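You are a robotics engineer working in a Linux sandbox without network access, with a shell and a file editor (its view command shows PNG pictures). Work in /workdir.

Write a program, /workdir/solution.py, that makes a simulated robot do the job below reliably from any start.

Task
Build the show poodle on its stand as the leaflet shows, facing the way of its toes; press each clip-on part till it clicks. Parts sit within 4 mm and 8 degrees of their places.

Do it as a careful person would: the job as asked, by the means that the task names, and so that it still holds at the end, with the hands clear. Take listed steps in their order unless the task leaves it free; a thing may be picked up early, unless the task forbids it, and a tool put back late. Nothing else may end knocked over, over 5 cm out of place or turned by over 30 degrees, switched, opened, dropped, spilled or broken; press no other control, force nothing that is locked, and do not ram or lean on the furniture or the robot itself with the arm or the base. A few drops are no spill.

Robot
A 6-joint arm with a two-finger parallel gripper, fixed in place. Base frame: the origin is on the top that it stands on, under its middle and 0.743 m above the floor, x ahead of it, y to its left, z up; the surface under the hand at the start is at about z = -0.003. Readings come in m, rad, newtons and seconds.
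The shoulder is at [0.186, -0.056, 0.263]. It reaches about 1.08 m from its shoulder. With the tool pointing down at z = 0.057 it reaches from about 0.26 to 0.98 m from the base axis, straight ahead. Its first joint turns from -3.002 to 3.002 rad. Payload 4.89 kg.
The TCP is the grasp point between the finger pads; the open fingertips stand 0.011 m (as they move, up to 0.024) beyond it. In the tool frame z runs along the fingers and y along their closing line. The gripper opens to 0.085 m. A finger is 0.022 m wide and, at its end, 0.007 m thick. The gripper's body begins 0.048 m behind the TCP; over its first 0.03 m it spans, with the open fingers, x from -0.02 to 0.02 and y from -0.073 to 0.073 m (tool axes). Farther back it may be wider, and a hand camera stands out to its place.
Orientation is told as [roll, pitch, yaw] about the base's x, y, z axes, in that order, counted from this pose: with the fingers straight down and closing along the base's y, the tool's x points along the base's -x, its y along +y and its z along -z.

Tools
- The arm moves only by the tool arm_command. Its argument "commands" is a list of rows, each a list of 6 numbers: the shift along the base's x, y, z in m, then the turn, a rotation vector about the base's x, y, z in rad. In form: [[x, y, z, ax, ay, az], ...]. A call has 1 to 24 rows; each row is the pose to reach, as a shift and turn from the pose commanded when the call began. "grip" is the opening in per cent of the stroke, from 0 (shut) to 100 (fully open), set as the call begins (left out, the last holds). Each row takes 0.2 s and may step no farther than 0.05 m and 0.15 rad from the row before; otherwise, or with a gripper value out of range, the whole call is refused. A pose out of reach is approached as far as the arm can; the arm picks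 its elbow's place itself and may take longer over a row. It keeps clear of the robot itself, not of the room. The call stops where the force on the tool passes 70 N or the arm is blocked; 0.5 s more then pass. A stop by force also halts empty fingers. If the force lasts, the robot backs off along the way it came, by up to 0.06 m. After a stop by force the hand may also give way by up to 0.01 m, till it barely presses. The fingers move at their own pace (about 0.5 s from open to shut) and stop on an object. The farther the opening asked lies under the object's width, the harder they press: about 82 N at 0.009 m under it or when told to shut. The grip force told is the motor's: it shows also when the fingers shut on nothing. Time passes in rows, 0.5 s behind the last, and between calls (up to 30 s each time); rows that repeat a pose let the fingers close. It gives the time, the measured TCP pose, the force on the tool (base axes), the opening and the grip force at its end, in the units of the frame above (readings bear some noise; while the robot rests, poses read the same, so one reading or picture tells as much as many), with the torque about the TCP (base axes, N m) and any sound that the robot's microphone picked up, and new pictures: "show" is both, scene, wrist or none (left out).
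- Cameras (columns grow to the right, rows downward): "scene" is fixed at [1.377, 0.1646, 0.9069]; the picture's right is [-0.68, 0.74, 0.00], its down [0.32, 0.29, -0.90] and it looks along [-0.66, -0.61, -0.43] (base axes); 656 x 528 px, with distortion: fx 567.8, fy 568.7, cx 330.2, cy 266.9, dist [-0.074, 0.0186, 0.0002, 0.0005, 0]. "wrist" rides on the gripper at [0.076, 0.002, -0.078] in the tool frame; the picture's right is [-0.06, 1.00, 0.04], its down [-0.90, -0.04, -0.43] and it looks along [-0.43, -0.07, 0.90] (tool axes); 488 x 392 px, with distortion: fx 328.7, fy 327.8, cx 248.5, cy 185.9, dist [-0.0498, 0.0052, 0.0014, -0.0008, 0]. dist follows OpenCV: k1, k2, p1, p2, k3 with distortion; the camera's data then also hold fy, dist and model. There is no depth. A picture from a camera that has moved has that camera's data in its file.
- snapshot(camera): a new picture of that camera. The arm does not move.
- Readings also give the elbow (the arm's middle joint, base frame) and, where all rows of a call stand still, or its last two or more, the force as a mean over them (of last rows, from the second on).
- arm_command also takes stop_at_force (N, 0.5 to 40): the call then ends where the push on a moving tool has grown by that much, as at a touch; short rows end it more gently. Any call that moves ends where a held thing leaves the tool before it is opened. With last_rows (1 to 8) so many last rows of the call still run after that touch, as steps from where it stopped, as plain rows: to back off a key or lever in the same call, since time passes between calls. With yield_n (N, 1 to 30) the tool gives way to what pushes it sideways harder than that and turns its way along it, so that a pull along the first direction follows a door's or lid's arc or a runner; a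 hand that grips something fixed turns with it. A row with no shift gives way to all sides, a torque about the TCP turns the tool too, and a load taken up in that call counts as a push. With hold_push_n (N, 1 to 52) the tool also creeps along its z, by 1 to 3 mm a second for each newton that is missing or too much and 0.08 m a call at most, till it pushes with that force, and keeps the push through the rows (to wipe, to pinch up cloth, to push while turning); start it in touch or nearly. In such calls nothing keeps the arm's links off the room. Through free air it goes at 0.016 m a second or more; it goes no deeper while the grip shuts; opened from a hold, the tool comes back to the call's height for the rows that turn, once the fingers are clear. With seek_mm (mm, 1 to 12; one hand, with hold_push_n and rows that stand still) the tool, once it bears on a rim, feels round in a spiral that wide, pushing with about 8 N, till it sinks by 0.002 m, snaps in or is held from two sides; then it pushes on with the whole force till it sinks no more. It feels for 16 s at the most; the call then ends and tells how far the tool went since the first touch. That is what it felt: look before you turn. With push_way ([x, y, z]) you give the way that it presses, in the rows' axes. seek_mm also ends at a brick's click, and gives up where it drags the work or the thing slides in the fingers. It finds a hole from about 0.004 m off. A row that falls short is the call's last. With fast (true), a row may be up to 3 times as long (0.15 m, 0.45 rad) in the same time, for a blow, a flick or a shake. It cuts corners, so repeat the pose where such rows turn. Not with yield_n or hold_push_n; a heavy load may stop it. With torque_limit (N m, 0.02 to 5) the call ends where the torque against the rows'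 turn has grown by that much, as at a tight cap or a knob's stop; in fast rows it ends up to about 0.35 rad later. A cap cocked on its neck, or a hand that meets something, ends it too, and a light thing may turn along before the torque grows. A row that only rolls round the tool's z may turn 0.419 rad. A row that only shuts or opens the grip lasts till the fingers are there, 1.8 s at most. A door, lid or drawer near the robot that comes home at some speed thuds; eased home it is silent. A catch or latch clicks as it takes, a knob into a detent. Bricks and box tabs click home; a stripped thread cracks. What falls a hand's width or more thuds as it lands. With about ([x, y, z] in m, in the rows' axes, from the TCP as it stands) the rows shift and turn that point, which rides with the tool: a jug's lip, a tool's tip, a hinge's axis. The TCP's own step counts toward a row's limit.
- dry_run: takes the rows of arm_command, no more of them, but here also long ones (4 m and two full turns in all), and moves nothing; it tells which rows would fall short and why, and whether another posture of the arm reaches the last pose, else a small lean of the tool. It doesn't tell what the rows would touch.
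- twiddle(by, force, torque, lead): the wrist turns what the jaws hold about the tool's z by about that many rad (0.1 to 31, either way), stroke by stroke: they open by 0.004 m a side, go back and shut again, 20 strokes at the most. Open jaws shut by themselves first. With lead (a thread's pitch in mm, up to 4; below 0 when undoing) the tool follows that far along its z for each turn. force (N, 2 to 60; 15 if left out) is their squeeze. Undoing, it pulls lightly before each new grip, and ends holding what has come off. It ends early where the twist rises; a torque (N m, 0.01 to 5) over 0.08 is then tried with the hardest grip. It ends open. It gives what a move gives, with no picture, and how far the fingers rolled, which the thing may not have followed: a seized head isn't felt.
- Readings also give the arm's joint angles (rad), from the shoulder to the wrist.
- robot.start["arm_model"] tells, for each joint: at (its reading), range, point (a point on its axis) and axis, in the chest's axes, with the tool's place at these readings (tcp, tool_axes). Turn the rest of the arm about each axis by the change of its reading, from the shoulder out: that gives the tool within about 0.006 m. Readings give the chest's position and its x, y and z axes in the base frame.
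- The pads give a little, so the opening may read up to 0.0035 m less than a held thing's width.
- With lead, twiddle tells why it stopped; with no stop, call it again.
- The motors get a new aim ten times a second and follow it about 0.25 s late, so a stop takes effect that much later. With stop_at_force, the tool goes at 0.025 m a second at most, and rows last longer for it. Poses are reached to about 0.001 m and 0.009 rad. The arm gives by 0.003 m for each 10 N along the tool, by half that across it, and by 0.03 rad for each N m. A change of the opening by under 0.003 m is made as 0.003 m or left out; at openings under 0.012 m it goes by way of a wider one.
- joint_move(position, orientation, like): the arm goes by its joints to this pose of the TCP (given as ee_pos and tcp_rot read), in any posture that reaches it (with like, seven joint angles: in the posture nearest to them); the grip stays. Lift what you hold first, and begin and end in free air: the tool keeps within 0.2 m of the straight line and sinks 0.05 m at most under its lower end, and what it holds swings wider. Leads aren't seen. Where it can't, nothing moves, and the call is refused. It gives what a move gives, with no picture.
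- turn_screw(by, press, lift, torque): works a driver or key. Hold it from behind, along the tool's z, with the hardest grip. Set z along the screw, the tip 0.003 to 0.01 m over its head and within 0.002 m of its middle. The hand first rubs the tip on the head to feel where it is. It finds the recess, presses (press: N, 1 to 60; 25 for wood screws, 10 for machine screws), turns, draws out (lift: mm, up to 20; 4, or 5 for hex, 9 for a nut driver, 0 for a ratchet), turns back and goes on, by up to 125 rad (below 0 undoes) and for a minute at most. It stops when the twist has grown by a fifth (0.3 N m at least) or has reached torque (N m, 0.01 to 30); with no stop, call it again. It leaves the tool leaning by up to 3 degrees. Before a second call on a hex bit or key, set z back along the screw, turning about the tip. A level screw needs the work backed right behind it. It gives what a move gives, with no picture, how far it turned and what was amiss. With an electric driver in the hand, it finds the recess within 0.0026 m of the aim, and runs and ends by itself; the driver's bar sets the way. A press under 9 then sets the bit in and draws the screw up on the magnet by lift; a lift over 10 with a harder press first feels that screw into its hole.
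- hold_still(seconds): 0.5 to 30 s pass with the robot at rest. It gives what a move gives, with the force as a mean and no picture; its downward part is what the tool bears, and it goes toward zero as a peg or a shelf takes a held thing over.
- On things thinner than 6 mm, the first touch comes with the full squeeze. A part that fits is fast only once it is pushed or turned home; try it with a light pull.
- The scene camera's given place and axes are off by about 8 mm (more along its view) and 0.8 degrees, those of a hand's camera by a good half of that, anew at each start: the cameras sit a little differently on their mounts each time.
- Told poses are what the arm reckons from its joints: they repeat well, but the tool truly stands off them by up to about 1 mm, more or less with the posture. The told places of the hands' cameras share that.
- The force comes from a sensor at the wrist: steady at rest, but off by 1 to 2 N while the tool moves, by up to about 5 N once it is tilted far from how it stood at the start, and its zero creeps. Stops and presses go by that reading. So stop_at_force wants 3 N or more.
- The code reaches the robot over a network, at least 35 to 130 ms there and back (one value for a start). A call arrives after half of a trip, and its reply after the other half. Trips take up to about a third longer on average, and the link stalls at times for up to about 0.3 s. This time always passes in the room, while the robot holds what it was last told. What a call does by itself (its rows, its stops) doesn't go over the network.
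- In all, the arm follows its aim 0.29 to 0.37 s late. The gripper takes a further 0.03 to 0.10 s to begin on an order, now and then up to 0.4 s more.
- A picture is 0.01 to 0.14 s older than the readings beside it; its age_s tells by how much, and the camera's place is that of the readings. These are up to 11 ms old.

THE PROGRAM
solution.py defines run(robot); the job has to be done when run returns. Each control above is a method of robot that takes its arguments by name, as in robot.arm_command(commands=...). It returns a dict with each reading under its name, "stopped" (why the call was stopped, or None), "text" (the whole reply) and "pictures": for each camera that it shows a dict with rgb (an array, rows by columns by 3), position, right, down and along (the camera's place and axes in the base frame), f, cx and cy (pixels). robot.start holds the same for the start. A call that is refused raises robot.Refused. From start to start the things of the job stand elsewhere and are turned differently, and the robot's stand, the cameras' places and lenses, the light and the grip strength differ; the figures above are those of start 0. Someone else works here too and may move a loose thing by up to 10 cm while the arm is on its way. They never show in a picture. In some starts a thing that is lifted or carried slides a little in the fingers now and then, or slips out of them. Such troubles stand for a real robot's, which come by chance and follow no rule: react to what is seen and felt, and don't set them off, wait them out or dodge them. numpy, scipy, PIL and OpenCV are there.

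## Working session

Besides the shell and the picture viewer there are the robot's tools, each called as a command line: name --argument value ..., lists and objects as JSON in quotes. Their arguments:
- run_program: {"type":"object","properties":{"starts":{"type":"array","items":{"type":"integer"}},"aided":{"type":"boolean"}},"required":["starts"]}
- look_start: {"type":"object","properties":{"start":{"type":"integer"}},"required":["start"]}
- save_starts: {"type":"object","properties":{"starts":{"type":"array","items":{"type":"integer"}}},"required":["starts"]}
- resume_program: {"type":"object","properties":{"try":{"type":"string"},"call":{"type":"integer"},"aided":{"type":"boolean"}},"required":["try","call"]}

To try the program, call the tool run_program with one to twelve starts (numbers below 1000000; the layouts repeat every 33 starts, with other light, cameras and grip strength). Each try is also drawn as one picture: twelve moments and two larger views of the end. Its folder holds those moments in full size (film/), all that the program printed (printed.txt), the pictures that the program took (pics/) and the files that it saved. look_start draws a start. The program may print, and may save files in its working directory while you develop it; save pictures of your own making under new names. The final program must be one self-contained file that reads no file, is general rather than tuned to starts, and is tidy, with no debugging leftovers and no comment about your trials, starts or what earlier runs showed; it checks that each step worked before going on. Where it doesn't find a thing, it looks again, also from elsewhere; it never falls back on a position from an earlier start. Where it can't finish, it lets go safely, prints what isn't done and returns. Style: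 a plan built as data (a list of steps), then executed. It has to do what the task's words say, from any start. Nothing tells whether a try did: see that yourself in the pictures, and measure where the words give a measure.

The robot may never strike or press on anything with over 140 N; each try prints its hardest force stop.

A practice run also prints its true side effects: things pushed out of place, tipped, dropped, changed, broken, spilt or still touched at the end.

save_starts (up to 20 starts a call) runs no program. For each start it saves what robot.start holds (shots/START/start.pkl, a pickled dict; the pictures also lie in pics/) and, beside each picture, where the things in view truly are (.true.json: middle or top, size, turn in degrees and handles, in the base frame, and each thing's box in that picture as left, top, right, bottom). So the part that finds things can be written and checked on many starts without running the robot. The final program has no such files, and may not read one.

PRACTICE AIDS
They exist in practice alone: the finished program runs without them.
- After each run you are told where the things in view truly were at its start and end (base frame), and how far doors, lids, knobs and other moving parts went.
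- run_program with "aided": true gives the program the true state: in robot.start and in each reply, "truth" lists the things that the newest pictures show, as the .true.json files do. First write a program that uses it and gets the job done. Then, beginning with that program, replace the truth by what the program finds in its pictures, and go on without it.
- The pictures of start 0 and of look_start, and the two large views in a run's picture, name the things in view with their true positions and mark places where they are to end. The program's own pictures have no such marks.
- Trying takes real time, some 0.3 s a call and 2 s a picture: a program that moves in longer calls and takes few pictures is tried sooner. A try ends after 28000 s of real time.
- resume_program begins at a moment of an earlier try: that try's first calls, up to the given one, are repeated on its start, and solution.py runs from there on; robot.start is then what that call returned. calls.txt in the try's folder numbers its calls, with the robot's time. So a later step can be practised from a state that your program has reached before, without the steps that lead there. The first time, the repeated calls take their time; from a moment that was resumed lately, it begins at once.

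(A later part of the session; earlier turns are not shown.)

```bash
cd /workdir && cat src/50_survey.py src/40_kin.py; cat dev/debug.py dev/hooks.py dev/build.sh dev/brief.py dev/show.py
```

```text
# ------------------------------------------------------------------------------------ looking

class Lookout:
    """Keeps the room's account of things true, by looking with the hand camera."""

    HEIGHT = 0.36  # the TCP stays above this till the things on the bench are known

    def __init__(self, arm, room):
        self.arm, self.room = arm, room

    def from_above(self, target, offset):
        """A picture of the target from high up, as near to this offset from it as the arm gets."""
        for share in np.linspace(0, 0.8, 9):
            place = target + offset - self.arm.linkage.base * [1, 1, 0]
            sight = (share * (place - 0.55 * unit(place)) - offset) * [1, 1, 0] - (self.HEIGHT + 0.08) * EZ
            tool = self.arm.eye_pose(target, length(sight), bearing(sight), angle_between(sight, -EZ))
            if self.arm.travel(tool.shifted(EZ * max(self.HEIGHT - tool.p[2], 0)), STROKE):
                return [self.arm.picture()]
        return []

    def overview(self):
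        """Finds the mats; gives their middles and pictures of the bench from high up."""
        arm, scene = self.arm, Camera()
        views = [View(arm.robot.start["pictures"]["scene"], scene)]
        arm.rise(self.HEIGHT + 0.04)
        ahead = bearing(arm.pose.p)
        for swivel in (0, 0.6, -0.6, 1.2, -1.2, 0):
            middles = spot_mats(views)
            if middles:
                views = self.tour(middles)
                middles = spot_mats(views)
                if middles:
                    return middles, views
            else:
                views += self.from_above(0.7 * heading(ahead + swivel), -0.3 * heading(ahead + swivel))
                views.append(View(arm.robot.snapshot(camera="scene")["pictures"]["scene"], scene))
        raise Trouble("the mats with the parts were not found")

    def tour(self, middles):
        near, far = middles
        middle, along = (near + far) / 2, unit(far - near)
        front = np.cross(EZ, along) * np.sign(np.cross(EZ, along) @ middle)
        leaflet = middle - 0.22 * front
        stations = [(near, -0.2, 0.05), (near, -0.02, 0.22), (near, 0, -0.08), (near, 0.2, 0.03),
                    (leaflet - 0.06 * along, -0.06, 0.28), (leaflet, 0, 0.34), (leaflet + 0.06 * along, 0.06, 0.28),
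                    (far, -0.2, 0.22), (far, -0.22, -0.02), (far, 0.03, -0.05), (far, 0.14, -0.28)]
        return [view for target, a, b in stations for view in self.from_above(target, a * along + b * front)]

    def survey(self, wanted):
        """Finds leaflet, stand, mats and the wanted parts, and calibrates the hand camera on them."""
        room = self.room
        middles, views = self.overview()
        balance_white(views, middles)
        room.leaflet = find_leaflet(views, room.bench)
        close = self.find_stand(views, (middles[0] + middles[1]) / 2)
        stand = room.built[0]
        room.bench, room.scale = stand.pose.p[2], stand.scale
        room.leaflet = find_leaflet(views, room.bench)
        for view in views + close:
            view.add_screen(room.leaflet)
        room.mats = [Mat(views, middle, room.bench) for middle in middles]
        self.find_parts(wanted, views + close, [Chart(mat.pose.p, 0.33, 2 * MM) for mat in room.mats])
        sure = [thing for thing in room.loose if likeness(thing, best_views(views, thing.centre), room.things) > 0.85]
        adjust([stand] + sure, views + close, ties(0.01, (1e-3, 1e-3, 0.1)), room.loose, (2.5, 2), calibrate=True)
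        room.bench, room.scale = stand.pose.p[2], stand.scale
        room.mats = [Mat(views, middle, room.bench) for middle in middles]
        self.note_pegs(views + close, stand.centre, np.inf)

    def find_stand(self, views, middle):
        """Measures the stand from near by, and which way its toes point; gives the new pictures."""
        for _, stand in candidates(STAND, 1.0, views, Chart(middle, 0.3, 2 * MM), self.room.bench)[:4]:
            stand.pose = Pose(stand.pose.p, turn(EZ * bearing(stand.pose.R[:, 0])))
            self.room.built = [stand]
            close = self.arm.look(stand.centre, 0.29, 5, (0.15, 0.45, 0.7), subject=stand)
            adjust([stand], close, LEVEL, reaches=(16, 12, 8, 5, 3), calibrate=True)
            stand = max(stand, stand.at(stand.pose @ Pose(R=turn(np.pi * EZ))), key=lambda guess: agreement(guess, close))
            adjust([stand], close + views, LEVEL, reaches=(4, 2.5, 2), calibrate=True)
            if agreement(stand, close) > 0.7:
                self.room.built = [stand]
                return close
            self.arm.camera.correction = Pose()
        raise Trouble("the stand was not found")

    def find_parts(self, wanted, views, charts):
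        """Adds to the loose parts those of the wanted kinds that the views show on the charts."""
        room, wanted = self.room, list(wanted)
        guesses = [guess for chart in charts for kind in dict.fromkeys(wanted)
                   for guess in candidates(kind, room.scale, views, chart, room.floor(chart.points(0.0)), room.things,
                                           4 + 2 * wanted.count(kind))]
        for score, thing in best_first(guesses):
            if score > 0.7 and thing.kind in wanted and not any(clash(thing, other) for other in room.things):
                wanted.remove(thing.kind)
                room.loose.append(thing)

    def note_pegs(self, views, near, radius):
        """Renews what is known of the mats' pegs round a place; an upright part may hide one."""
        room = self.room
        hidden = [thing.pose.p for thing in room.loose if thing.axis[2] > 0.98 and radius == np.inf]
        feet = np.vstack([mat.pegs(views, room.things) for mat in room.mats] + hidden)
        room.pegs = np.vstack([room.pegs[length(room.pegs - near) > radius], feet[length(feet - near) <= radius]])

    def search(self, kind, places):
        """Looks at one place after another till a further part of this kind turns up."""
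        room = self.room
        for place in places:
            before, place = len(room.loose), np.r_[place[:2], room.bench]
            views = self.arm.look(place, 0.33, 3, (0.2, 0.45, 0.7))
            if len(views) > 1:
                self.find_parts([kind], views, [Chart(place, 0.28, 2 * MM)])
            if len(room.loose) > before:
                return

    def find_missing(self, kind):
        """Looks round where parts have gone missing, and all over the bench if none of this kind is known."""
        room = self.room
        first, second = (mat.pose.p for mat in room.mats)
        near = first
        while room.missing:
            thing = room.missing.pop()
            near = thing.centre
            self.search(thing.kind, [near])
        if not any(thing.kind is kind for thing in room.loose):
            aside = 0.35 * np.cross(EZ, second - first)
            places = [first + share * (second - first) + side * aside for side in (0, 1, -1) for share in (0, 0.5, 1, -0.4, 1.4)]
            self.search(kind, sorted(places, key=lambda place: length(place - near)))

    def identify(self, thing, views):
        """The ways in which a loose part may lie near its known place, as (likeness, thing), the best first."""
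        room, kind = self.room, thing.kind
        others = [other for other in room.things if other is not thing]
        chart = Chart(thing.centre, kind.radius + 0.04, 1.5 * MM)
        kept = Thing(kind, thing.pose, room.scale)
        adjust([kept], views, ties(4 * MM, 0.1), others, (8, 5, 3, 2))
        guesses = [(likeness(kept, views, others), kept)]
        guesses += candidates(kind, room.scale, views, chart, room.floor(chart.points(0.0)), others, 2)
        guesses = best_first((score + 0.02 * (guess.axis[2] > 0.9), guess) for score, guess in guesses
                             if not any(clash(guess, other) for other in others))
        if guesses and kind.bead:
            score, best = guesses[0]
            unseen = [(score, turned_to(best, EZ))] if kind is POMPOM else guesses
            return best_first(by_its_bore(best, views, others)) or unseen
        return guesses

    def measure(self, thing):
        """Measures a loose part from near by; gives the pictures, or None if it is no longer there."""
        room, kind, views = self.room, thing.kind, []
        for count in (2, 2 if kind.bead else 1):
            slants = (0.85, 1.05) if kind.bead and views else (0.35, 0.6, 0.85)
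            views += self.arm.look(thing.centre, 0.14 + kind.radius, count, slants, views, thing)
            guesses = self.identify(thing, views) if len(views) > 1 else []
            score, best = guesses[0] if guesses else (0, None)
            rivals = [other + 0.06 for other, guess in guesses if guess.axis @ best.axis < 0.8 and not kind.reversible]
            if score > max([0.8] + rivals) and kind is not POMPOM:
                break
        if score < 0.6:
            room.loose.remove(thing)
            room.missing.append(thing)
            return None
        thing.pose, thing.scale = best.pose, room.scale
        if kind.reversible and thing.axis[2] < 0:
            thing.nudge(np.zeros(3), np.pi * thing.pose.R[:, 0])
        self.note_pegs(views, thing.centre, kind.radius + 0.025)
        return views

    def measure_load(self, view):
        """Finds how the held part sits in the fingers. Its range counts only along with a shift that shows."""
        arm, tool = self.arm, self.arm.pose
        thing, score = arm.held, 0.3
        swivel = 0.1 if thing.kind in (TOPKNOT, POMPOM) else 1.0
        stiffness = ties(np.array([3, 0.3, 3]) * MM, swivel * np.array([0.01, 0.04, 0.01]), tool.R)
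        for slide, pivot in [(0, 0), (5, 0), (10, 0), (0, 0.2), (0, -0.2), (5, 0.2), (5, -0.2), (15, 0)]:
            guess = arm.held
            guess.nudge(slide * MM * unit(tool.R[:, 1] * tool.R[2, 1] - EZ), swivel * pivot * tool.R[:, 1])
            adjust([guess], [view], stiffness, reaches=(12, 8, 5, 3, 2))
            if agreement(guess, [view]) > score + 0.1:
                thing, score = guess, agreement(guess, [view])
            if score > 0.7:
                break
        shift, sight = thing.centre - arm.held.centre, unit(thing.centre - view.pose.p)
        limit = 1.5 * length(np.cross(shift, sight))
        thing.nudge(sight * (np.clip(shift @ sight, -limit, limit) - shift @ sight))
        arm.load = thing.at(tool.inverse() @ thing.pose)

    def measure_model(self, views, others=()):
        """Follows small shifts of the stand, and turns of the head; False if the stand is not where it was."""
        room = self.room
        model = Group(room.built)
        adjust([model], views, ties((3 * MM, 3 * MM, 0.01 * MM), (1e-5, 1e-5, 0.05)), others, (8, 5, 3, 2))
        if agreement(model, views, others) < 0.5:
            return False
        model.take_along()
        if room.head:
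            head, rest = Group(room.head), [*others, *(thing for thing in room.built if thing not in room.head)]
            guesses = [head.at(head.pose @ Pose(R=turn(yaw * EZ))) for yaw in (0, 0.12, -0.12, 0.3, -0.3)]
            for guess in guesses:
                adjust([guess], views, ties((2 * MM, 2 * MM, 0.01 * MM), (1e-5, 1e-5, 0.1)), rest, (8, 5, 3, 2))
            head.pose = max(guesses, key=lambda guess: agreement(guess, views, rest)).pose
            if agreement(head, views, rest) > 0.55:
                head.take_along()
        return True

    def find_model(self):
        """Finds the stand again after it has been moved."""
        room, model = self.room, Group(self.room.built)
        views = self.arm.look(model.centre, 0.36, 4, (0.3, 0.6, 0.85))
        guesses = [model] + [model.at(Pose(np.r_[stand.pose.p[:2], room.bench], turn(EZ * bearing(stand.pose.R[:, 0]))))
                             for _, stand in candidates(STAND, room.scale, views, Chart(model.pose.p, 0.3, 2 * MM), room.bench)]
        for guess in guesses:
            adjust([guess], views, ties((0.01, 0.01, 0.01 * MM), (1e-5, 1e-5, 0.3)), reaches=(12, 8, 5, 3, 2))
        best = max(guesses, key=lambda guess: agreement(guess, views))
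        if agreement(best, views) < 0.55:
            raise Lost("the stand was not found again")
        model.pose = best.pose
        model.take_along()

    def measure_seated(self, thing, lifts=(0,)):
        """The part as it is seen on the model, at its pose or lifted from it; None if it is not there."""
        others = [other for other in self.room.things if other is not thing]
        views, guesses = [], []
        for count in (2, 2):
            views += self.arm.look(thing.centre, 0.14 + thing.kind.radius, count, (0.6, 0.85, 1.1), views, thing)
            for lift in lifts if views else ():
                guess = thing.at(thing.pose.shifted(lift * EZ))
                adjust([guess], views, ties(4 * MM, (0.01, 0.01, 0.1)), others, (6, 4, 2.5, 2))
                guesses.append((likeness(guess, views, others), guess))
                if guesses[-1][0] > 0.7:
                    return guess
        score, guess = max(guesses, key=lambda entry: entry[0], default=(0, None))
        return guess if score > 0.5 else None


# ----------------------------------------------------------------------------------- the arm

class Linkage:
    """The arm's geometry, in the posture with the elbow up and the wrist outward."""

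    UPPER, FORE, SIDE, WRIST, TOOL = 0.425, 0.392, 0.134, 0.100, 0.242

    def __init__(self, start):
        model = start["arm_model"]
        self.base = np.add(start["chest position"], model["point"][0])
        self.limits = np.delete(np.array(model["range"], float), 2, 0) + [0.06, -0.06]
        self.limits[2, 0] = 0.25
        self.limits[4, 0] = 0.3
        self.limits[4, 1] = np.pi - 0.3

    def joints(self, pose):
        """The joint angles that give this tool pose, or None."""
        x, _, z = pose.R.T
        centre = pose.p - self.TOOL * z - self.base
        if length(centre[:2]) < self.SIDE + 0.02:
            return None
        pan = bearing(centre) - np.arcsin(self.SIDE / length(centre[:2]))
        out, side = heading(pan), heading(pan + np.pi / 2)
        pitch = np.arctan2(z @ out, z[2]) % (2 * np.pi) - np.pi / 2
        link = np.sin(pitch) * out + np.cos(pitch) * EZ
        far, high = (centre - self.WRIST * link) @ out, centre[2] - self.WRIST * link[2]
        cosine = (far ** 2 + high ** 2 - self.UPPER ** 2 - self.FORE ** 2) / (2 * self.UPPER * self.FORE)
        if abs(cosine) >= 1:
            return None
        elbow = np.arccos(cosine)
        lift = np.arctan2(far, high) - np.arctan2(self.FORE * np.sin(elbow), self.UPPER + self.FORE * cosine)
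        angles = np.array([pan, lift, elbow, lift + elbow + np.pi / 2 - pitch, np.arccos(np.clip(z @ side, -1, 1)),
                           np.arctan2(pose.R[:, 1] @ link, -x @ link)])
        return angles if np.all((angles > self.limits[:, 0]) & (angles < self.limits[:, 1])) else None

    def chain(self, angles):
        """The tool pose at these angles, and the links as (end, end, radius)."""
< truncated lines 269-279 >
...de, wrist + self.SIDE * side, 0.048),
                 (centre - 0.125 * link, centre, 0.048), (centre - 0.025 * z, centre + 0.11 * z, 0.048)]
        return Pose(centre + self.TOOL * z, np.c_[x, np.cross(z, x), z]), links

    def sweep(self, first, last):
        """Tool poses from one set of joint angles to another."""
        count = int(np.ceil(max(np.abs((last - first) * [22, 20, 14, 8, 8, 7.5]).max(), 1)))
        return [self.chain(first + (last - first) * (k + 1) / count)[0] for k in range(count)]


def rows_through(start, poses, step, spin=0.14):
    """Poses from `start` through `poses`, at most `step` and `spin` apart."""
    path = []
    for pose in poses:
        count = int(np.ceil(max(length(pose.p - start.p) / step, length(rotvec_of(pose.R @ start.R.T)) / spin, 1)))
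        path += [start.towards(pose, (k + 1) / count) for k in range(count)]
        start = pose
    return path


def as_commands(start, poses):
    """Rows for these poses; their turns count on past half a circle."""
    rows, before = [], np.zeros(3)
    for pose in poses:
        short = rotvec_of(pose.R @ start.R.T)
        before = min(short, short - 2 * np.pi * unit(short), key=lambda rotvec: length(rotvec - before))
        rows.append(np.r_[pose.p - start.p, before].tolist())
    return rows




# ======== development wrapper (not part of the final program) ========
import pickle, time, sys, traceback, os
np.set_printoptions(precision=1, suppress=True, linewidth=200)
cv2.setNumThreads(1)
class Spy:
    def __init__(s, robot, start=None, n=0):
        s.r, s.start, s.Refused, s.n, s.truth, s.pics, s.t = robot, start or robot.start, robot.Refused, n, robot.start.get('truth') or [], [], 0
        s.f = open('trace.txt', 'w')
    def log(s, *a): print(*a, file=s.f, flush=True)
    def __getattr__(s, name):
        def call(**k):
            r = getattr(s.r, name)(**k); s.n += 1
            if r.get('truth'): s.truth = r['truth']
            if name == 'snapshot':
                a = getattr(B[0], 'arm', None) if B else None
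                s.pics.append(dict(n=s.n, cam=k['camera'], pic=r['pictures'][k['camera']], truth=r.get('truth'), reading={x: y for x, y in (a.reading if a else s.start).items() if x != 'pictures'}, who=[f.name for f in traceback.extract_stack()[-7:-1]]))
                s.log(f'  #{s.n} pic', s.pics[-1]['who'][-2])
            elif name == 'dry_run':
                if 'would fall short' in r: s.log(f'  #{s.n} dry', r['text'][:130])
            else:
                s.t = r['t']
                extra = {x: y for x, y in r.items() if x not in ('text', 't', 'ee_pos', 'tcp_rot', 'contact_force', 'torque', 'finger_gap', 'grasp_force', 'joint angles', 'elbow', 'chest position', 'chest axes', 'truth', 'pictures') and not x.startswith(('joints allow', 'stopped in', 'mean force')) and y is not None}
                if 'changed by as much' in str(extra.get('stopped')): extra['stopped'] = extra['stopped'][11:17] + 'force'
                s.log(f'  #{s.n} t{r["t"]:.0f}', len(k.get('commands', [])), np.array(k['commands'][-1][:3]) * 1e3 if 'commands' in k else name, {x: round(y, 1) if isinstance(y, float) else y for x, y in k.items() if x != 'commands'} or '', '->', np.array(r['ee_pos']) * 1e3, 'F', r['contact_force'], 'gap %.1f/%.0f' % (r['finger_gap'] * 1e3, r['grasp_force']), extra or '')
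            return r
        return call
B = []; FITS = []
def dump(t): return (t.kind.name, t.pose.p, t.pose.R, t.scale)
def terr(t):
    c = [u for u in B[0].arm.robot.truth if t.kind.name.replace('pompom', 'pompon').replace('tail', 'poodle tail') in u['name']]
    if not c: return ''
    u = min(c, key=lambda u: length(t.centre - u['centre']))
    return f'err {(t.centre - u["centre"]) * 1e3} truetilt {u["tilt"]}'
def tilt(t): return np.degrees(angle_between(t.axis, EZ))
def note(tag, t):
    a = B[0].arm; FITS.append((a.robot.n, tag, dump(t), [dump(o) for o in a.room.things if o is not t], a.camera.correction.p, a.camera.correction.R))
def wrap(cls, name, before=None, after=None):
    if not hasattr(cls, name): return
    f = getattr(cls, name)
    def g(self, *a, **k):
        c = before(self, *a, **k) if before else None
        r = f(self, *a, **k)
        if after: after(self, c, r, *a, **k)
        return r
    setattr(cls, name, g)
def L(*a): B[0].arm.robot.log(*a)
exec(HOOKS)
def save_state(b, k):
    r = b.room
    pickle.dump(dict(n=b.arm.robot.n, start={x: y for x, y in b.arm.robot.start.items()}, bench=r.bench, scale=r.scale, pegs=r.pegs, mats=[(m.pose.p, m.pose.R, m.half) for m in r.mats], leaf=(r.leaflet.kind.points, r.leaflet.pose.p, r.leaflet.pose.R),
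                     built=[dump(t) for t in r.built], loose=[dump(t) for t in r.loose], cam=(b.arm.camera.correction.p, b.arm.camera.correction.R, b.arm.camera.white), mount=(b.arm.mount.p, b.arm.mount.R), reading={x: y for x, y in b.arm.reading.items() if x != 'pictures'}), open(f'state{k}.pkl', 'wb'))
KINDS = {k.name: k for k in list(globals().values()) if isinstance(k, Kind)}
def undump(d): return Thing(KINDS[d[0]], Pose(d[1], turn(rotvec_of(d[2]))), d[3])
def load_state(b, s):
    r = b.room; r.bench, r.scale, r.pegs = s['bench'], s['scale'], s['pegs'] if RESUME[0] > '013' else s['pegs'][:80:8] - [.002, 0, .006]
    for p, R, h in s['mats']:
        m = Mat.__new__(Mat); m.pose, m.half = Pose(p, R), h; r.mats.append(m)
    r.leaflet = Thing(Kind('leaflet', [Piece(s['leaf'][0] / MM, 'steel')]), Pose(*s['leaf'][1:]))
    r.built, r.loose = [undump(d) for d in s['built']], [undump(d) for d in s['loose']]
    b.arm.camera.correction, b.arm.camera.white = Pose(*s['cam'][:2]), s['cam'][2]
real_run = run
def run(robot):
    s = pickle.load(open(f'/workdir/runs/{RESUME[0]}/state{RESUME[1]}.pkl', 'rb')) if RESUME else None
    spy = Spy(robot, {**s['start'], **{x: y for x, y in s['reading'].items()}} if s else None, s['n'] if s else 0)
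    wrap(Builder, '__init__', lambda self, r: B.append(self))
    first = RESUME[1] if RESUME else 0
    all_steps = list(PLAN)
    _sv = Lookout.survey
    Lookout.survey = (lambda self, w: load_state(B[0], s)) if s else (lambda self, w: _sv(self, [x.kind for x in all_steps]))
    def pre(self, step):
        k = all_steps.index(step); save_state(self, k); L(f'STEP {k} {step.kind.name} call {spy.n} t {spy.t:.0f} cpu {time.process_time():.0f}')
    wrap(Builder, 'carry_out', pre)
    _co = Builder.carry_out
    Builder.carry_out = lambda self, step: _co(self, step) if first <= PLAN.index(step) < LAST else None
    if LAST < 18: Builder.inspect = lambda self: ['cut short']
    wrap(Builder, 'inspect', lambda self: (save_state(self, 18), L(f'STEP 18 inspect call {spy.n}')), lambda self, c, r: [L('   f', t.kind.name, self.room.built[0].local(t.pose.p) * 1e3, 'tilt %.1f' % tilt(t), terr(t)) for t in self.room.built])
    try:
        real_run(spy)
    except Exception:
        L(traceback.format_exc()); print(traceback.format_exc()[-500:])
    finally:
        try: save_state(B[0], 'end')
        except Exception: L(traceback.format_exc())
        L(f'END call {spy.n} t {spy.t:.0f} cpu {time.process_time():.0f}')
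        pickle.dump((spy.pics, FITS), open('log.pkl', 'wb'))
def _survey(self, c, r, w):
    a = self.arm; st = self.room.built[0]
    L('SURVEY scale %.4f bench %.1f' % (self.room.scale, self.room.bench * 1e3), 'corr', a.camera.correction.p * 1e3, np.degrees(rotvec_of(a.camera.correction.R)).round(2).tolist(), len(self.room.loose), 'parts', len(self.room.pegs), 'pegs')
    for t in self.room.things: L('   s', t.kind.name, t.centre * 1e3, 'tilt %.0f' % tilt(t), terr(t)); note('survey', t)
wrap(Lookout, 'survey', None, _survey)
def _measure(self, c, r, t):
    L(' measure', t.kind.name, t.centre * 1e3, 'moved', (t.centre - c) * 1e3, 'tilt %.0f' % tilt(t), terr(t), 'like %.2f views %d' % (likeness(t, r, self.room.things), len(r)) if r else 'GONE'); note('measure', t)
wrap(Lookout, 'measure', lambda self, t: t.centre, _measure)
def _load(self, c, r, v, *a, **k):
    t = self.arm.load
    L(' load d', (t.centre - c.centre) * 1e3, 'base d', (t.pose.p - c.pose.p) * 1e3, 'rot', np.degrees(rotvec_of(t.pose.R @ c.pose.R.T)), 'slant %.1f' % np.degrees(angle_between(t.axis, -EZ)), 'agree %.2f' % agreement(self.arm.held, [v]), terr(self.arm.held)); note('load', self.arm.held)
wrap(Lookout, 'measure_load', lambda self, v, *a, **k: self.arm.load.at(self.arm.load.pose), _load)
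def _model(self, c, r, v, o=()):
    t = self.room.built[0]
    L(' model d', (t.pose.p - c.p) * 1e3, 'yaw %.2f' % np.degrees(rotvec_of(t.pose.R @ c.R.T))[2], 'agree %.2f' % agreement(Group(self.room.built), v, o), r, terr(t), *(("headyaw %.1f" % np.degrees(bearing(self.room.head[0].pose.R[:, 0])), [u["yaw"] for u in self.arm.robot.truth if "head" in u["name"]]) if self.room.head else ())); note('model', t)
wrap(Lookout, 'measure_model', lambda self, *a: self.room.built[0].pose, _model)
def _seated(self, c, r, t, *a):
    L(' seated', t.kind.name, *(('d', (r.pose.p - t.pose.p) * 1e3, 'rot', np.degrees(rotvec_of(r.pose.R @ t.pose.R.T)), terr(r)) if r else ('NOT SEEN',))); note('seated', r or t)
wrap(Lookout, 'measure_seated', None, _seated)
wrap(Builder, 'close_on', lambda self, t, g, goal: L(' grasp w%.1f o%.1f m%.1f tilt%.0f slant%.0f' % (g.width * 1e3, g.opening * 1e3, g.merit, np.degrees(angle_between(g.tool.R[:, 2], -EZ)), np.degrees(angle_between(g.tool.R[:, 2], -t.axis))), g.stages), lambda self, c, r, *a: L('  gap %.1f/%.0f' % (self.arm.gap * 1e3, self.arm.reading['grasp_force']), r))
_g = grasps
def grasps(t, arm, *a):
    t0 = time.process_time(); r = _g(t, arm, *a)
    if len(r) < 10: L(' GRASPS', len(r))
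    return r
for _n in ('set_down', 'fit', 'let_go', 'recover', 'thread', 'press_on', 'straighten_head'): wrap(Builder, _n, lambda self, *a, _n=_n, **k: L(' ' + _n))
wrap(Lookout, 'search', lambda self, *a: L(' SEARCH', a[0].name, a[1][0] * 1e3, len(a[1])))
wrap(Builder, 'tool_for', None, lambda self, c, r, s: L(' home', r.p * 1e3))
_ti = Trouble.__init__
def _tr(self, *a): Exception.__init__(self, *a); L(' TROUBLE', *a)
Trouble.__init__ = _tr
#!/bin/bash
# usage: build.sh final | build.sh [LAST] [RUN STEP]
cd /workdir
if [ "$1" = final ]; then cat src/*.py > solution.py; exit; fi
R=None; [ -n "$2" ] && R="('$2',$3)" && python3 -c "import pickle;print('resume call',pickle.load(open('runs/$2/state$3.pkl','rb'))['n'])"
(cat src/*.py; echo; echo "LAST=${1:-18}; RESUME=$R"; echo 'HOOKS=r"""'; cat dev/hooks.py $EXTRA; echo '"""'; cat dev/debug.py) > solution.py
python3 -c "import solution"
# usage: brief.py RUN FIRST LAST [all]: trace of these steps; calls only during contact
import sys,re
run,a,b=sys.argv[1],int(sys.argv[2]),int(sys.argv[3]); mode=sys.argv[4] if len(sys.argv)>4 else ''
on=False;c=False
for l in open(f'/workdir/runs/{run}/trace.txt'):
    l=l.rstrip()
    if l.startswith('STEP'): on=a<=int(l.split()[1])<=b
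    if not on or l.startswith('   f ') and b<18: continue
    if l.startswith((' fit',' press_on')): c=1
    if l.startswith((' let_go',' set_down',' measure')): c=False
    if l.startswith('  #'):
        if c and 'stop_at' in l: c=2
        if mode!='all' and not (c==2 and mode!='none') and 'heard' not in l and 'stopped' not in l: continue
    elif mode!='all' and l.startswith((' let_go',' thread')): continue
    l=re.sub(r'base d \[.*?\] ','',l); l=re.sub(r' +',' ',l).replace('[ ','[').replace("'stop_at_force'",'saf')
    print(l[:int(sys.argv[5]) if len(sys.argv)>5 else 170])
# usage: show.py RUN out.png  spec...   spec: N (call number: whole picture with all outlines) or Nc (crop on the thing fitted after it)
exec(open('/workdir/dev/load.py').read())
KINDS={k.name:k for k in list(globals().values()) if isinstance(k,Kind)}
def undump(d): return Thing(KINDS[d[0]],Pose(d[1],d[2]),d[3])
def getrun(run):
    pics,fits=pickle.load(open(f'/workdir/runs/{run}/log.pkl','rb')); s=pickle.load(open(f'/workdir/runs/{run}/state0.pkl','rb')) if os.path.exists(f'/workdir/runs/{run}/state0.pkl') else pickle.load(open(sorted(glob.glob(f'/workdir/runs/{run}/state*.pkl'))[0],'rb'))
    cam=Camera(); cam.correction,cam.white=Pose(*s['cam'][:2]),s['cam'][2]
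    V={}
    for p in pics:
        if p['cam']!='wrist': continue
        v=View(p['pic'],cam); r=p['reading']; v.tool=Pose(r['ee_pos'],Rotation.from_euler('xyz',r['tcp_rot']).as_matrix()@TOOL_DOWN); v.add_screen(fingers(v.tool,min(r['finger_gap'],STROKE))); v.truth=p['truth']; v.who=p['who']; v.n=p['n']; V[p['n']]=v
    return V,fits
class Fake:
    Refused=Exception
    def __init__(s,start): s.start=start
    def snapshot(s,**k): return s.start
    def dry_run(s,**k): return {}
def getstate(run,k):
    s=pickle.load(open(f'/workdir/runs/{run}/state{k}.pkl','rb')); b=Builder(Fake(s['start'])); b.arm.reading=s['reading']; b.arm.mount=Pose(*s['mount'])
    r = b.room; r.bench, r.scale, r.pegs = s['bench'], s['scale'], s['pegs']
    for p, R, h in s['mats']:
        m = Mat.__new__(Mat); m.pose, m.half = Pose(p, R), h; r.mats.append(m)
    r.leaflet = Thing(Kind('leaflet', [Piece(s['leaf'][0] / MM, 'steel')]), Pose(*s['leaf'][1:]))
    r.built, r.loose = [undump(d) for d in s['built']], [undump(d) for d in s['loose']]
    b.arm.camera.correction, b.arm.camera.white = Pose(*s['cam'][:2]), s['cam'][2]
    return b
def whole(v,things,pegs=(),k=1.5):
    im=cv2.resize((255*(v.rgb.clip(0,255)/255)**.8)[...,::-1].astype(np.uint8),None,fx=k,fy=k,interpolation=cv2.INTER_CUBIC)
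    f=lambda p:tuple(int(round(x*16)) for x in (p+.5)*k-.5)
    for t in things:
        if t.shows_in(v):
            for p in v.project(t.world(outline(t,v,things,4)[0])): cv2.circle(im,f(p),10,(255,60,0),-1,16,4)
    if len(pegs):
        P=v.project(pegs)
        for p in P[v.holds(P)]: cv2.circle(im,f(p),10,(0,0,255),-1,16,4)
    cv2.putText(im,str(v.n),(3,14),0,.5,(0,255,255)); return im
if __name__=='__main__':
    V,fits=getrun(sys.argv[1]); ims=[]
    for a in sys.argv[3:]:
        n=int(a.rstrip('cr')); f=next((f for f in fits if f[0]>=n and f[1]!='survey'),fits[-1]); t=undump(f[2]); o=[undump(d) for d in f[3]]
        ims.append(crop(t,V[n],o,label=f'{n} {f[1]} {t.kind.name}') if a[-1]=='c' else whole(V[n],[] if a[-1]=='r' else [t]+o))
    cols=4 if ims[0].shape[1]==320 else 2
    h=max(i.shape[0] for i in ims);w=max(i.shape[1] for i in ims);cols=min(cols,len(ims));M=np.zeros((h*-(-len(ims)//cols),w*cols,3),np.uint8)
    for j,i in enumerate(ims): M[j//cols*h:j//cols*h+i.shape[0],j%cols*w:j%cols*w+i.shape[1]]=i
    cv2.imwrite(sys.argv[2],M)
def holding(run,k,n):
    "builder in the state of step k, holding the load measured at call n"
    pics,fits=pickle.load(open(f'/workdir/runs/{run}/log.pkl','rb')); b=getstate(run,k); arm=b.arm
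    f=[f for f in fits if f[1]=='load' and f[0]>=n][0]; arm.reading=[p for p in pics if p['n']==f[0]][0]['reading']
    t=undump(f[2]); arm.load=t.at(arm.pose.inverse()@t.pose); b.room.loose=[undump(d) for d in f[3]][len(b.room.built):]
    return b
```

```bash
cd /workdir && ls runs/018_start4; python3 dev/brief.py 018_start4 6 6 all 150 | head -60; python3 dev/brief.py 018_start1 12 12 '' 170 | head -70
```

```text
pics
printed.txt
solution.py
state0.pkl
state1.pkl
state2.pkl
state3.pkl
state4.pkl
state5.pkl
state6.pkl
trace.txt
STEP 6 foreleg call 385 t 699 cpu 174
 #387 t704 21 [-103.9 -302.8 31.4] {'grip': 100.0} -> [419.7 -673.3 196. ] F [1.3, -0.3, 0.7] gap 85.1/0
 #388 t706 6 [-29.6 -10.2 -109.4] {'grip': 100.0} -> [390.7 -683.6 86.3] F [1.2, -1.1, 0.9] gap 85.1/0
 #389 pic look
 #391 t712 21 [-57.1 -12.3 192.9] {'grip': 100.0} -> [333.8 -696.1 279.3] F [0.9, -0.1, -0.5] gap 85.1/0
 #392 t716 21 [-75.9 -3.4 6.8] {'grip': 100.0} -> [257.8 -699.5 285.8] F [0.2, 0.0, -1.5] gap 85.1/0
 #393 t718 4 [0. -0. -120.] {'grip': 100.0} -> [257.7 -699.7 166.4] F [0.0, 0.1, -1.1] gap 85.1/0
 #394 pic look
 measure foreleg [372. -657.3 6.1] moved [-0.1 0.3 -0. ] tilt 87 err [0. -0.3 1.1] truetilt 88 like 0.99 views 2
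 #396 t725 21 [56.9 9.3 116.4] {'grip': 44.7} -> [314.9 -689.7 282.3] F [0.6, -0.5, -0.7] gap 38.1/0
 #397 t730 21 [60.9 27.3 -19.5] {'grip': 44.7} -> [375.5 -662.5 263.2] F [1.3, -0.6, 0.5] gap 38.1/0
 #398 t732 8 [14.4 -28.8 -213.1] {'grip': 44.7} -> [390. -691.7 49.6] F [1.3, -0.7, 0.1] gap 38.1/0
 #399 pic pick
 grasp w22.0 o38.0 m-1.7 tilt31 slant56 1
 #400 t734 9 [-7.7 14.5 -26.6] {saf: 6} -> [382.3 -677.1 23.4] F [1.5, -0.7, 0.6] gap 38.1/0
 #401 t736 3 [0. 0. 0.] {'grip': 12.9} -> [382.3 -677.2 23.4] F [1.4, -0.5, 0.6] gap 21.8/19
 gap 21.8/19 True
 #402 t737 4 [0. 0. 16.] -> [382.5 -677.1 39.2] F [1.3, -0.5, -0.3] gap 21.8/19
 #403 t739 3 [0. 0. 20.] -> [382.1 -677. 59.8] F [1.6, -0.6, -0.5] gap 21.8/19
 #404 pic pick
 load d [-0.1 -0. 0.5] rot [0.2 -0.1 0.3] slant 56.3 agree 0.87 err [-0.4 0.4 0.2] truetilt 88
 fit
 set_down
 TROUBLE there is no place to put it down
 set_down
 TROUBLE there is no place to put it down
 set_down
 TROUBLE there is no place to put it down
 set_down
 TROUBLE there is no place to put it down
 set_down
 TROUBLE there is no place to put it down
 set_down
 TROUBLE there is no place to put it down
 set_down
 TROUBLE there is no place to put it down
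 set_down
 TROUBLE there is no place to put it down
 set_down
 TROUBLE there is no place to put it down
 set_down
 TROUBLE there is no place to put it down
 set_down
 TROUBLE there is no place to put it down
 TROUBLE foreleg: there is no place to put it down
 set_down
 TROUBLE there is no place to put it down
STEP 12 head call 831 t 1439 cpu 369
 measure head [415.3 -321.3 27.1] moved [0.3 0.3 -0.2] tilt 0 err [-1.7 -1.3 1.1] truetilt 0 like 0.98 views 2
 grasp w43.3 o59.3 m2.1 tilt0 slant0 0
 gap 42.8/66 True
 load d [-0. 0.1 0.4] rot [0.2 0.3 0.1] slant 0.2 agree 0.89 err [-0.8 -0.8 1.1] truetilt 0
 fit
 load d [-0. 0. 0.] rot [0.2 0. -0. ] slant 0.4 agree 0.87 err [-1.2 0.2 0.5] truetilt 0
 model d [0. 0.4 -0. ] yaw -0.14 agree 0.86 True err [-0.5 -0.3 2.9] truetilt 0
 home [320. -526.9 242.3]
 load d [-0.6 -0. 0.1] rot [-0. 0.1 -0.1] slant 0.4 agree 0.85 err [-1.3 -1.1 0.4] truetilt 0
 model d [-0.1 -0.4 0. ] yaw 0.02 agree 0.88 True err [-0.6 -0.7 2.9] truetilt 0
 home [320.4 -526.9 242.4]
 #854 t1476 7 [-0.1 -0.2 -8.5] {saf: 6} -> [320.4 -527.6 252.8] F [0.1, 2.0, 3.6] gap 42.8/67
 #855 t1477 2 [-0.1 0.1 1.1] -> [320.4 -527.5 252.9] F [0.3, 1.6, 1.8] gap 42.8/66
 #856 t1479 4 [0. 0. -8.5] {saf: 12} -> [320.1 -527.8 248. ] F [1.1, 1.5, 8.3] gap 42.8/66
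 #857 t1480 2 [0. -0. 2.9] -> [320.6 -527.6 248. ] F [-0.2, 0.8, 3.4] gap 42.8/66
 #858 t1481 2 [-0.1 -0.1 1. ] -> [320.6 -527.5 248. ] F [0.8, 1.5, 1.1] gap 42.8/66
 #859 t1482 3 [0. 0. -3.6] {saf: 12} -> [320.5 -527.6 248. ] F [0.6, 2.6, 7.6] gap 42.8/66
 #860 t1483 2 [-0. 0.1 2.6] -> [320.3 -527.5 248. ] F [1.5, 0.5, 4.0] gap 42.8/65
 #861 t1484 2 [0.1 -0.2 1.2] -> [320.4 -527.5 248. ] F [0.8, 0.8, 1.7] gap 42.8/65
 #862 t1485 3 [0. 0. -3.6] {saf: 12} -> [320.4 -527.7 248. ] F [0.5, 2.0, 8.6] gap 42.8/66
 #863 t1486 2 [-0. 0.1 3. ] -> [320.4 -527.6 248. ] F [0.8, 0.9, 1.8] gap 42.8/66
 #864 t1488 3 [0. 0. -3.6] {saf: 12} -> [320.4 -527.8 247.8] F [0.1, 2.5, 10.3] gap 42.8/66
 #865 t1489 6 [0. 0. 24.7] -> [320.2 -527.4 268.5] F [1.0, 1.0, 0.0] gap 42.8/66
 #866 pic align
 load d [0. 0.2 0.1] rot [-0.1 0.1 0. ] slant 0.4 agree 0.82 err [-1.7 -0.6 -0.1] truetilt 1
 model d [0. 0. 0.] yaw 0.00 agree 0.44 False err [-0.6 -0.7 2.9] truetilt 0
 #867 t1491 5 [0. 0. 40.] -> [320.5 -527.1 308.5] F [0.8, 1.3, -0.3] gap 42.8/66
 #869 t1494 11 [48.7 174.6 -8.7] -> [368.9 -352.3 300. ] F [0.8, 1.4, -0.6] gap 42.8/66
 #870 pic look
 #872 t1499 21 [118.9 -249.3 28.1] -> [487.7 -601.6 327.9] F [0.9, 1.6, 0.3] gap 42.8/66
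 #873 t1502 8 [4.1 -26.3 -28.3] -> [491.5 -628.3 300.6] F [1.2, 1.5, 0.7] gap 42.8/66
 #874 pic look
 #876 t1506 17 [31. 179. -0.8] -> [523.1 -449. 299.5] F [1.5, 1.3, -0.7] gap 42.8/65
 #877 pic look
 #879 t1511 21 [-128.2 -68.2 57.6] -> [394.8 -517.2 357.4] F [1.4, 1.7, -0.7] gap 42.8/66
 #880 t1514 10 [-55.6 -17.3 -0.3] -> [338.5 -534.6 356.1] F [1.5, 1.7, -0.3] gap 42.8/66
 #881 pic look
 set_down
 #884 t1528 5 [-14.8 22.4 -106.4] -> [443.7 -333.4 131.8] F [0.9, 1.4, -0.7] gap 42.4/55 {'stopped': 'stopped in row 4: the force on the tool passed its limit at 93 N (th
 TROUBLE the arm was stopped on its way (stopped in row 4: the force on the tool passed its limit at 93 N (the readings are from after the stop); the commanded pose is no
 #885 t1529 21 [0. 0. -102.5] {saf: 5} -> [444.2 -333.6 126.7] F [0.2, 1.5, 1.4] gap 42.4/70 {'stopped': 'row 4:force', 'stops so far': '1, the hardest at 93 N'}
END call 888 t 1534 cpu 385
```

```bash
cd /workdir && cat src/32_find.py; for s in 1 2 4 7; do grep STEP runs/018_start$s/trace.txt | awk '{printf "%s:%s/%s ", $2,$(NF-4),$NF}'; echo; done
```

```text
def seen_values(views, points, image_of):
    """For each view, its image's values at these points; NaN where it does not see them."""
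    pixels = [view.project(points) for view in views]
    return np.array([np.where(view.sees(at), sample(image_of(view), at), np.nan) for view, at in zip(views, pixels)])


def ranked(values, share):
    """The value that this share of the seeing views lie under; 0 where fewer than two see."""
    count = np.isfinite(values).sum(0)
    rank = (share * count).astype(int).clip(0, len(values) - 1)
    return np.where(count >= 2, np.take_along_axis(np.sort(values, 0), rank[None], 0)[0], 0)


def solidity(views, points):
    """How surely each point lies within something of the parts' warm colours."""
    return ranked(seen_values(views, points, lambda view: view.warm), 0.22)


def balance_white(views, middles):
    """Takes the bench round the mats as the camera's white."""
    ring = np.array([middle + reach * heading(angle) for middle in middles for reach in (0.2, 0.23)
                     for angle in np.arange(0, 6.28, 0.05)])
    colours = np.vstack([sample(view.rgb, view.project(ring))[view.sees(view.project(ring))] for view in views]) + 1
    colours = colours[colours.sum(1) > np.percentile(colours.sum(1), 35)]
    views[0].camera.white = np.median(colours / colours.mean(1, keepdims=True), axis=0)
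    for view in views:
        view.develop()


class Mat:
    """A felt mat with a raised rim."""

    FELT, RIM, RIM_WIDTH, PEG = 8.3 * MM, 12.5 * MM, 5 * MM, 12 * MM

    def __init__(self, views, middle, bench):
        chart = Chart(middle, 0.28, 1.5 * MM)
        cold = seen_values(views, chart.points(bench + self.RIM), lambda view: -view.warmth)
        felt = cv2.morphologyEx((ranked(cold, 0.5) > 0.075).astype(np.uint8), cv2.MORPH_OPEN, chart.disc(4 * MM))
        labels, count = ndimage.label(felt)
        sizes = ndimage.sum(length(chart.xy - middle[:2]) < 0.15, labels, np.arange(1, count + 1))
        if not count or sizes.max() * chart.cell ** 2 < 0.015:
            raise Trouble("a mat is not where it seemed to be")
        centre, sides, angle = cv2.minAreaRect(chart.xy[labels == 1 + sizes.argmax()].astype(np.float32))
        self.pose = Pose([*centre, bench], turn(EZ * np.radians(angle)))
        self.half = np.array(sides) / 2

    def beyond(self, points):
        """How far the points lie outside the felt."""
        return (np.abs(self.pose.inverse()(points)[..., :2]) - self.half).max(-1)

    @cached_property
    def rim(self):
        points = Chart(self.pose.p, 0.25, 2 * MM).points(self.pose.p[2] + self.RIM)
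        points = points[np.abs(self.beyond(points) - self.RIM_WIDTH / 2) <= self.RIM_WIDTH / 2]
        return np.vstack([points, points[::2] - 5 * MM * EZ])

    def pegs(self, views, things):
        """The feet of the small wooden pegs that stand on the felt."""
        chart = Chart(self.pose.p, 0.21, 1.2 * MM)
        points = chart.points(self.pose.p[2] + self.FELT + self.PEG / 2)
        warmth = seen_values(views, points, lambda view: np.where(view.uncovered(things, 2), view.warmth, np.float32("nan")))
        inside = (self.beyond(points) < -7 * MM) & (np.isfinite(warmth).sum(0) >= 2)
        if not inside.any():
            return np.zeros((0, 3))
        warmth = ranked(warmth, 0.22)
        score = np.where(inside, warmth - 0.35 * np.median(warmth[inside]), -1)
        return np.reshape([points[cell] - self.PEG / 2 * EZ for cell in chart.peaks(score, 6 * MM, 0, 60)], (-1, 3))


def find_leaflet(views, bench):
    """The leaflet on its easel, as a wedge, from the print that matches between pictures."""
    sift, points = cv2.SIFT_create(contrastThreshold=0.02), []
    marks = [sift.detectAndCompute(cv2.normalize(view.planes[..., 0], None, 0, 255, cv2.NORM_MINMAX, cv2.CV_8U), view.clear)
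             for view in views]
    for (one, (keys, codes)), (two, (other_keys, other_codes)) in itertools.combinations(zip(views, marks), 2):
        base = two.pose.p - one.pose.p
        if not 0.06 < length(base) < 0.35 or min(len(keys), len(other_keys)) < 10:
            continue
        for best, second in cv2.BFMatcher().knnMatch(codes, other_codes, k=2):
            if best.distance < 0.75 * second.distance:
                rays = np.c_[one.rays(keys[best.queryIdx].pt), -two.rays(other_keys[best.trainIdx].pt)]
                depths = np.linalg.lstsq(rays, base, rcond=None)[0]
                if length(rays @ depths - base) < 4 * MM and 0.1 < depths.min() and depths.max() < 0.8:
                    points.append(one.pose.p + depths[0] * rays[:, 0])
    points = np.array([point for point in points if 0.015 < point[2] - bench < 0.4])
    random, members = np.random.default_rng(0), []
    for _ in range(600 if len(points) > 30 else 0):
        a, b, c = points[random.choice(len(points), 3, replace=False)]
        normal = unit(np.cross(b - a, c - a))
        close = points[(np.abs((points - a) @ normal) < 4 * MM) & (points[:, 2] > bench + 0.04)]
        if 0.1 < abs(normal[2]) < 0.8 and len(close) > len(members):
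            members = close
    if len(members) < 30:
        raise Trouble("the leaflet was not found")
    middle = members.mean(0)
    normal = np.linalg.svd(members - middle, full_matrices=False)[2][2]
    normal *= np.sign(normal[2])
    along = unit(np.cross(EZ, normal))
    up = np.cross(normal, along)
    spread = np.sort((members - middle) @ along)[[2, -3]]
    half = max(215 + max(404 - np.ptp(spread) / MM, 0) / 2, np.ptp(spread) / MM / 2 + 10)
    foot = middle + along * spread.mean() - up * (middle[2] - bench) / up[2]
    top = 310 * np.array([length(up[:2]), up[2]])
    section = np.vstack([np.linspace((-5, 0), top - (5, 0), 12), np.linspace((top[0] + 40, 0), top + (8, 0), 12)])
    wedge = Piece([(x, y, z) for x in np.linspace(-half, half, 16) for y, z in section], "steel")
    return Thing(Kind("leaflet", [wedge]), Pose(foot, np.c_[along, np.cross(EZ, along), EZ]))


def rest_poses(kind, scale):
    """The kind's ways of lying on the level z = 0, each as a list of things turned about z."""
    for lean in kind.leans:
        count = 1 if kind.jaws is None and lean % 180 == 0 else 24 if kind.radius < 0.06 else 48
        things = []
        for yaw in np.arange(count) * 2 * np.pi / count:
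            thing = Thing(kind, Pose(R=turn(yaw * EZ) @ turn(np.radians(lean) * EX)), scale)
            thing.nudge(-np.r_[thing.centre[:2], thing.world(kind.points)[:, 2].min()])
            things.append(thing)
        yield things


def footprint(thing, chart):
    """A filter that answers to the thing's coloured outline, seen from above."""
    half = int((thing.kind.radius * thing.scale + 0.01) / chart.cell)
    mask = np.zeros((2 * half + 1,) * 2, np.uint8)
    for piece in thing.pieces:
        if piece.colour not in ("steel", "plate"):
            corners = cv2.convexHull(((thing.world(piece.points)[:, :2] / chart.cell + half) * 16).astype(np.int32))
            cv2.fillConvexPoly(mask, corners, int(piece.colour != "bore" or piece.radius < 6 * MM), shift=4)
    around = cv2.dilate(mask, chart.disc(7 * MM)) - cv2.dilate(mask, chart.disc(2 * MM))
    return (mask / mask.sum() - 0.7 * around / around.sum()).astype(np.float32)


def colour_match(thing, views, others):
    """How well the colours just inside the outline suit the thing (0 to 1)."""
    colours = []
    for view in views:
        points, normals, names = outline(thing, view, others)
        chosen = (names != "bore") & (names != "plate")
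        colours.append(sample(view.planes, view.project(thing.world(points[chosen])) - 2 * normals[chosen]))
    light, warm, yellow = np.vstack(colours).T
    if len(light) < 12:
        return 0.0
    warmth, hue = warm / (light + 10), np.median(yellow) / max(np.median(warm), 1)
    ramp = {"pink": (0.45, 0.2), "yellow": (0.05, 0.27), "red": (0.0, -0.2), "plate": (0.45, 0.2)}[thing.kind.colour]
    suits = np.clip((hue - ramp[0]) / (ramp[1] - ramp[0]), 0, 1)
    return np.mean(warmth > 0.05) * (0.6 + 0.4 * suits)


def likeness(thing, views, others=()):
    views = [view for view in views if thing.shows_in(view)]
    return agreement(thing, views, others) * colour_match(thing, views, others) if views else 0.0


def best_views(views, point, count=4):
    seeing = [view for view in views if view.sees(view.project(point[None]))[0]]
    return sorted(seeing, key=lambda view: length(view.pose.p - point))[:count]


def candidates(kind, scale, views, chart, floor, others=(), tries=5):
    """Fitted guesses of where things of this kind lie on the chart, as (likeness, thing)."""
    found = []
    for things in rest_poses(kind, scale):
        main = next(piece for piece in kind.pieces if piece.colour != "plate")
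        solid = solidity(views, chart.points(floor + things[0].world(main.centre)[2])).astype(np.float32)
        scores = np.array([cv2.filter2D(solid, -1, footprint(thing, chart), borderType=cv2.BORDER_CONSTANT) for thing in things])
        for cell in chart.peaks(scores.max(0), 0.008, 0.4, tries):
            best = scores[(slice(None), *cell)].argmax()
            for index in {best, (best + len(things) // 2) % len(things)}:
                thing = things[index].at(things[index].pose.shifted(chart.points(floor)[cell]))
                near = best_views(views, thing.centre)
                if len(near) >= 2:
                    reach = max(6 * MM * near[0].focal[0] / length(near[0].pose.p - thing.centre), 4)
                    adjust([thing], near, ties(4 * MM, 0.1), others, (reach, 0.7 * reach, 2.5, 2))
                    found.append((likeness(thing, near, others), thing))
    return best_first(found)


def dark_spot(thing, view, others):
    """The pixel of a dark hole that the picture shows within the thing's outline, or None."""
    nearer = [other for other in others if length(other.centre - view.pose.p) < length(thing.centre - view.pose.p)]
    inside = (1 - view.uncovered([thing])) & view.uncovered(nearer, 2) & cv2.erode(view.clear, None, iterations=3)
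    size = 2 * int(4.5 * MM * view.focal[0] / length(view.pose.p - thing.centre)) + 1
    light = view.planes[..., 0] * inside
    filled = cv2.morphologyEx(light, cv2.MORPH_CLOSE, cv2.getStructuringElement(cv2.MORPH_ELLIPSE, (size, size)))
    depth = (filled - light) / (filled + 10) * cv2.erode(inside, None, iterations=2)
    if depth.max() < 0.3:
        return None
    labels = ndimage.label(depth > depth.max() / 2)[0]
    return np.argwhere(labels == labels.flat[depth.argmax()]).mean(0)[::-1]


def turned_to(thing, axis):
    """The thing, turned about its grip point to have this axis."""
    R = swing(thing.axis, axis) @ thing.pose.R
    return thing.at(Pose(thing.world(thing.kind.grip * EZ) - thing.kind.grip * thing.scale * R[:, 2], R))


def by_its_bore(thing, views, others):
    """Guesses for a bead, as (likeness, thing), that have its bore where the pictures show it; none if they don't."""
    middle, ways = thing.world(thing.kind.grip * EZ), []
    for view in views:
        pixel = dark_spot(thing, view, others)
        if pixel is not None:
            ray = view.rays(pixel)
            aside = np.cross(ray, np.cross(view.pose.p - middle, ray))
            ways.append(ray * np.sqrt(max(length(middle - thing.pose.p) ** 2 - aside @ aside, 0)) - aside)
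    if not ways:
        return []
    guesses = [turned_to(thing, axis) for axis in (sum(ways), thing.axis * np.sign(sum(ways) @ thing.axis))]
    for guess in guesses:
        adjust([guess], views, ties(4 * MM, 0.2), others, (8, 5, 3, 2))
    return [(likeness(guess, views, others), guess) for guess in guesses]


def clash(a, b):
    """Whether two things claim the same room."""
    if length(a.centre - b.centre) > a.kind.radius + b.kind.radius:
        return False
    return max(a.contains(b.cloud, 1 * MM).mean(), b.contains(a.cloud, 1 * MM).mean()) > 0.15


0:55/43 1:98/65 2:141/80 3:185/89 4:228/102 5:293/127 6:450/238 7:544/269 8:666/335 9:708/338 10:748/351 11:791/362 12:831/369 
0:54/46 1:92/62 2:129/75 3:168/86 4:231/95 5:299/118 6:368/142 7:445/161 8:507/178 9:544/182 10:582/196 11:624/208 12:667/217 
0:54/45 1:96/65 2:135/79 3:173/93 4:240/118 5:327/149 6:385/174 
0:57/46 1:106/67 2:154/83 3:208/91 4:289/113 5:349/145 6:414/173 7:509/214 8:598/259 9:638/262 10:682/273 11:743/287 12:781/295 
```

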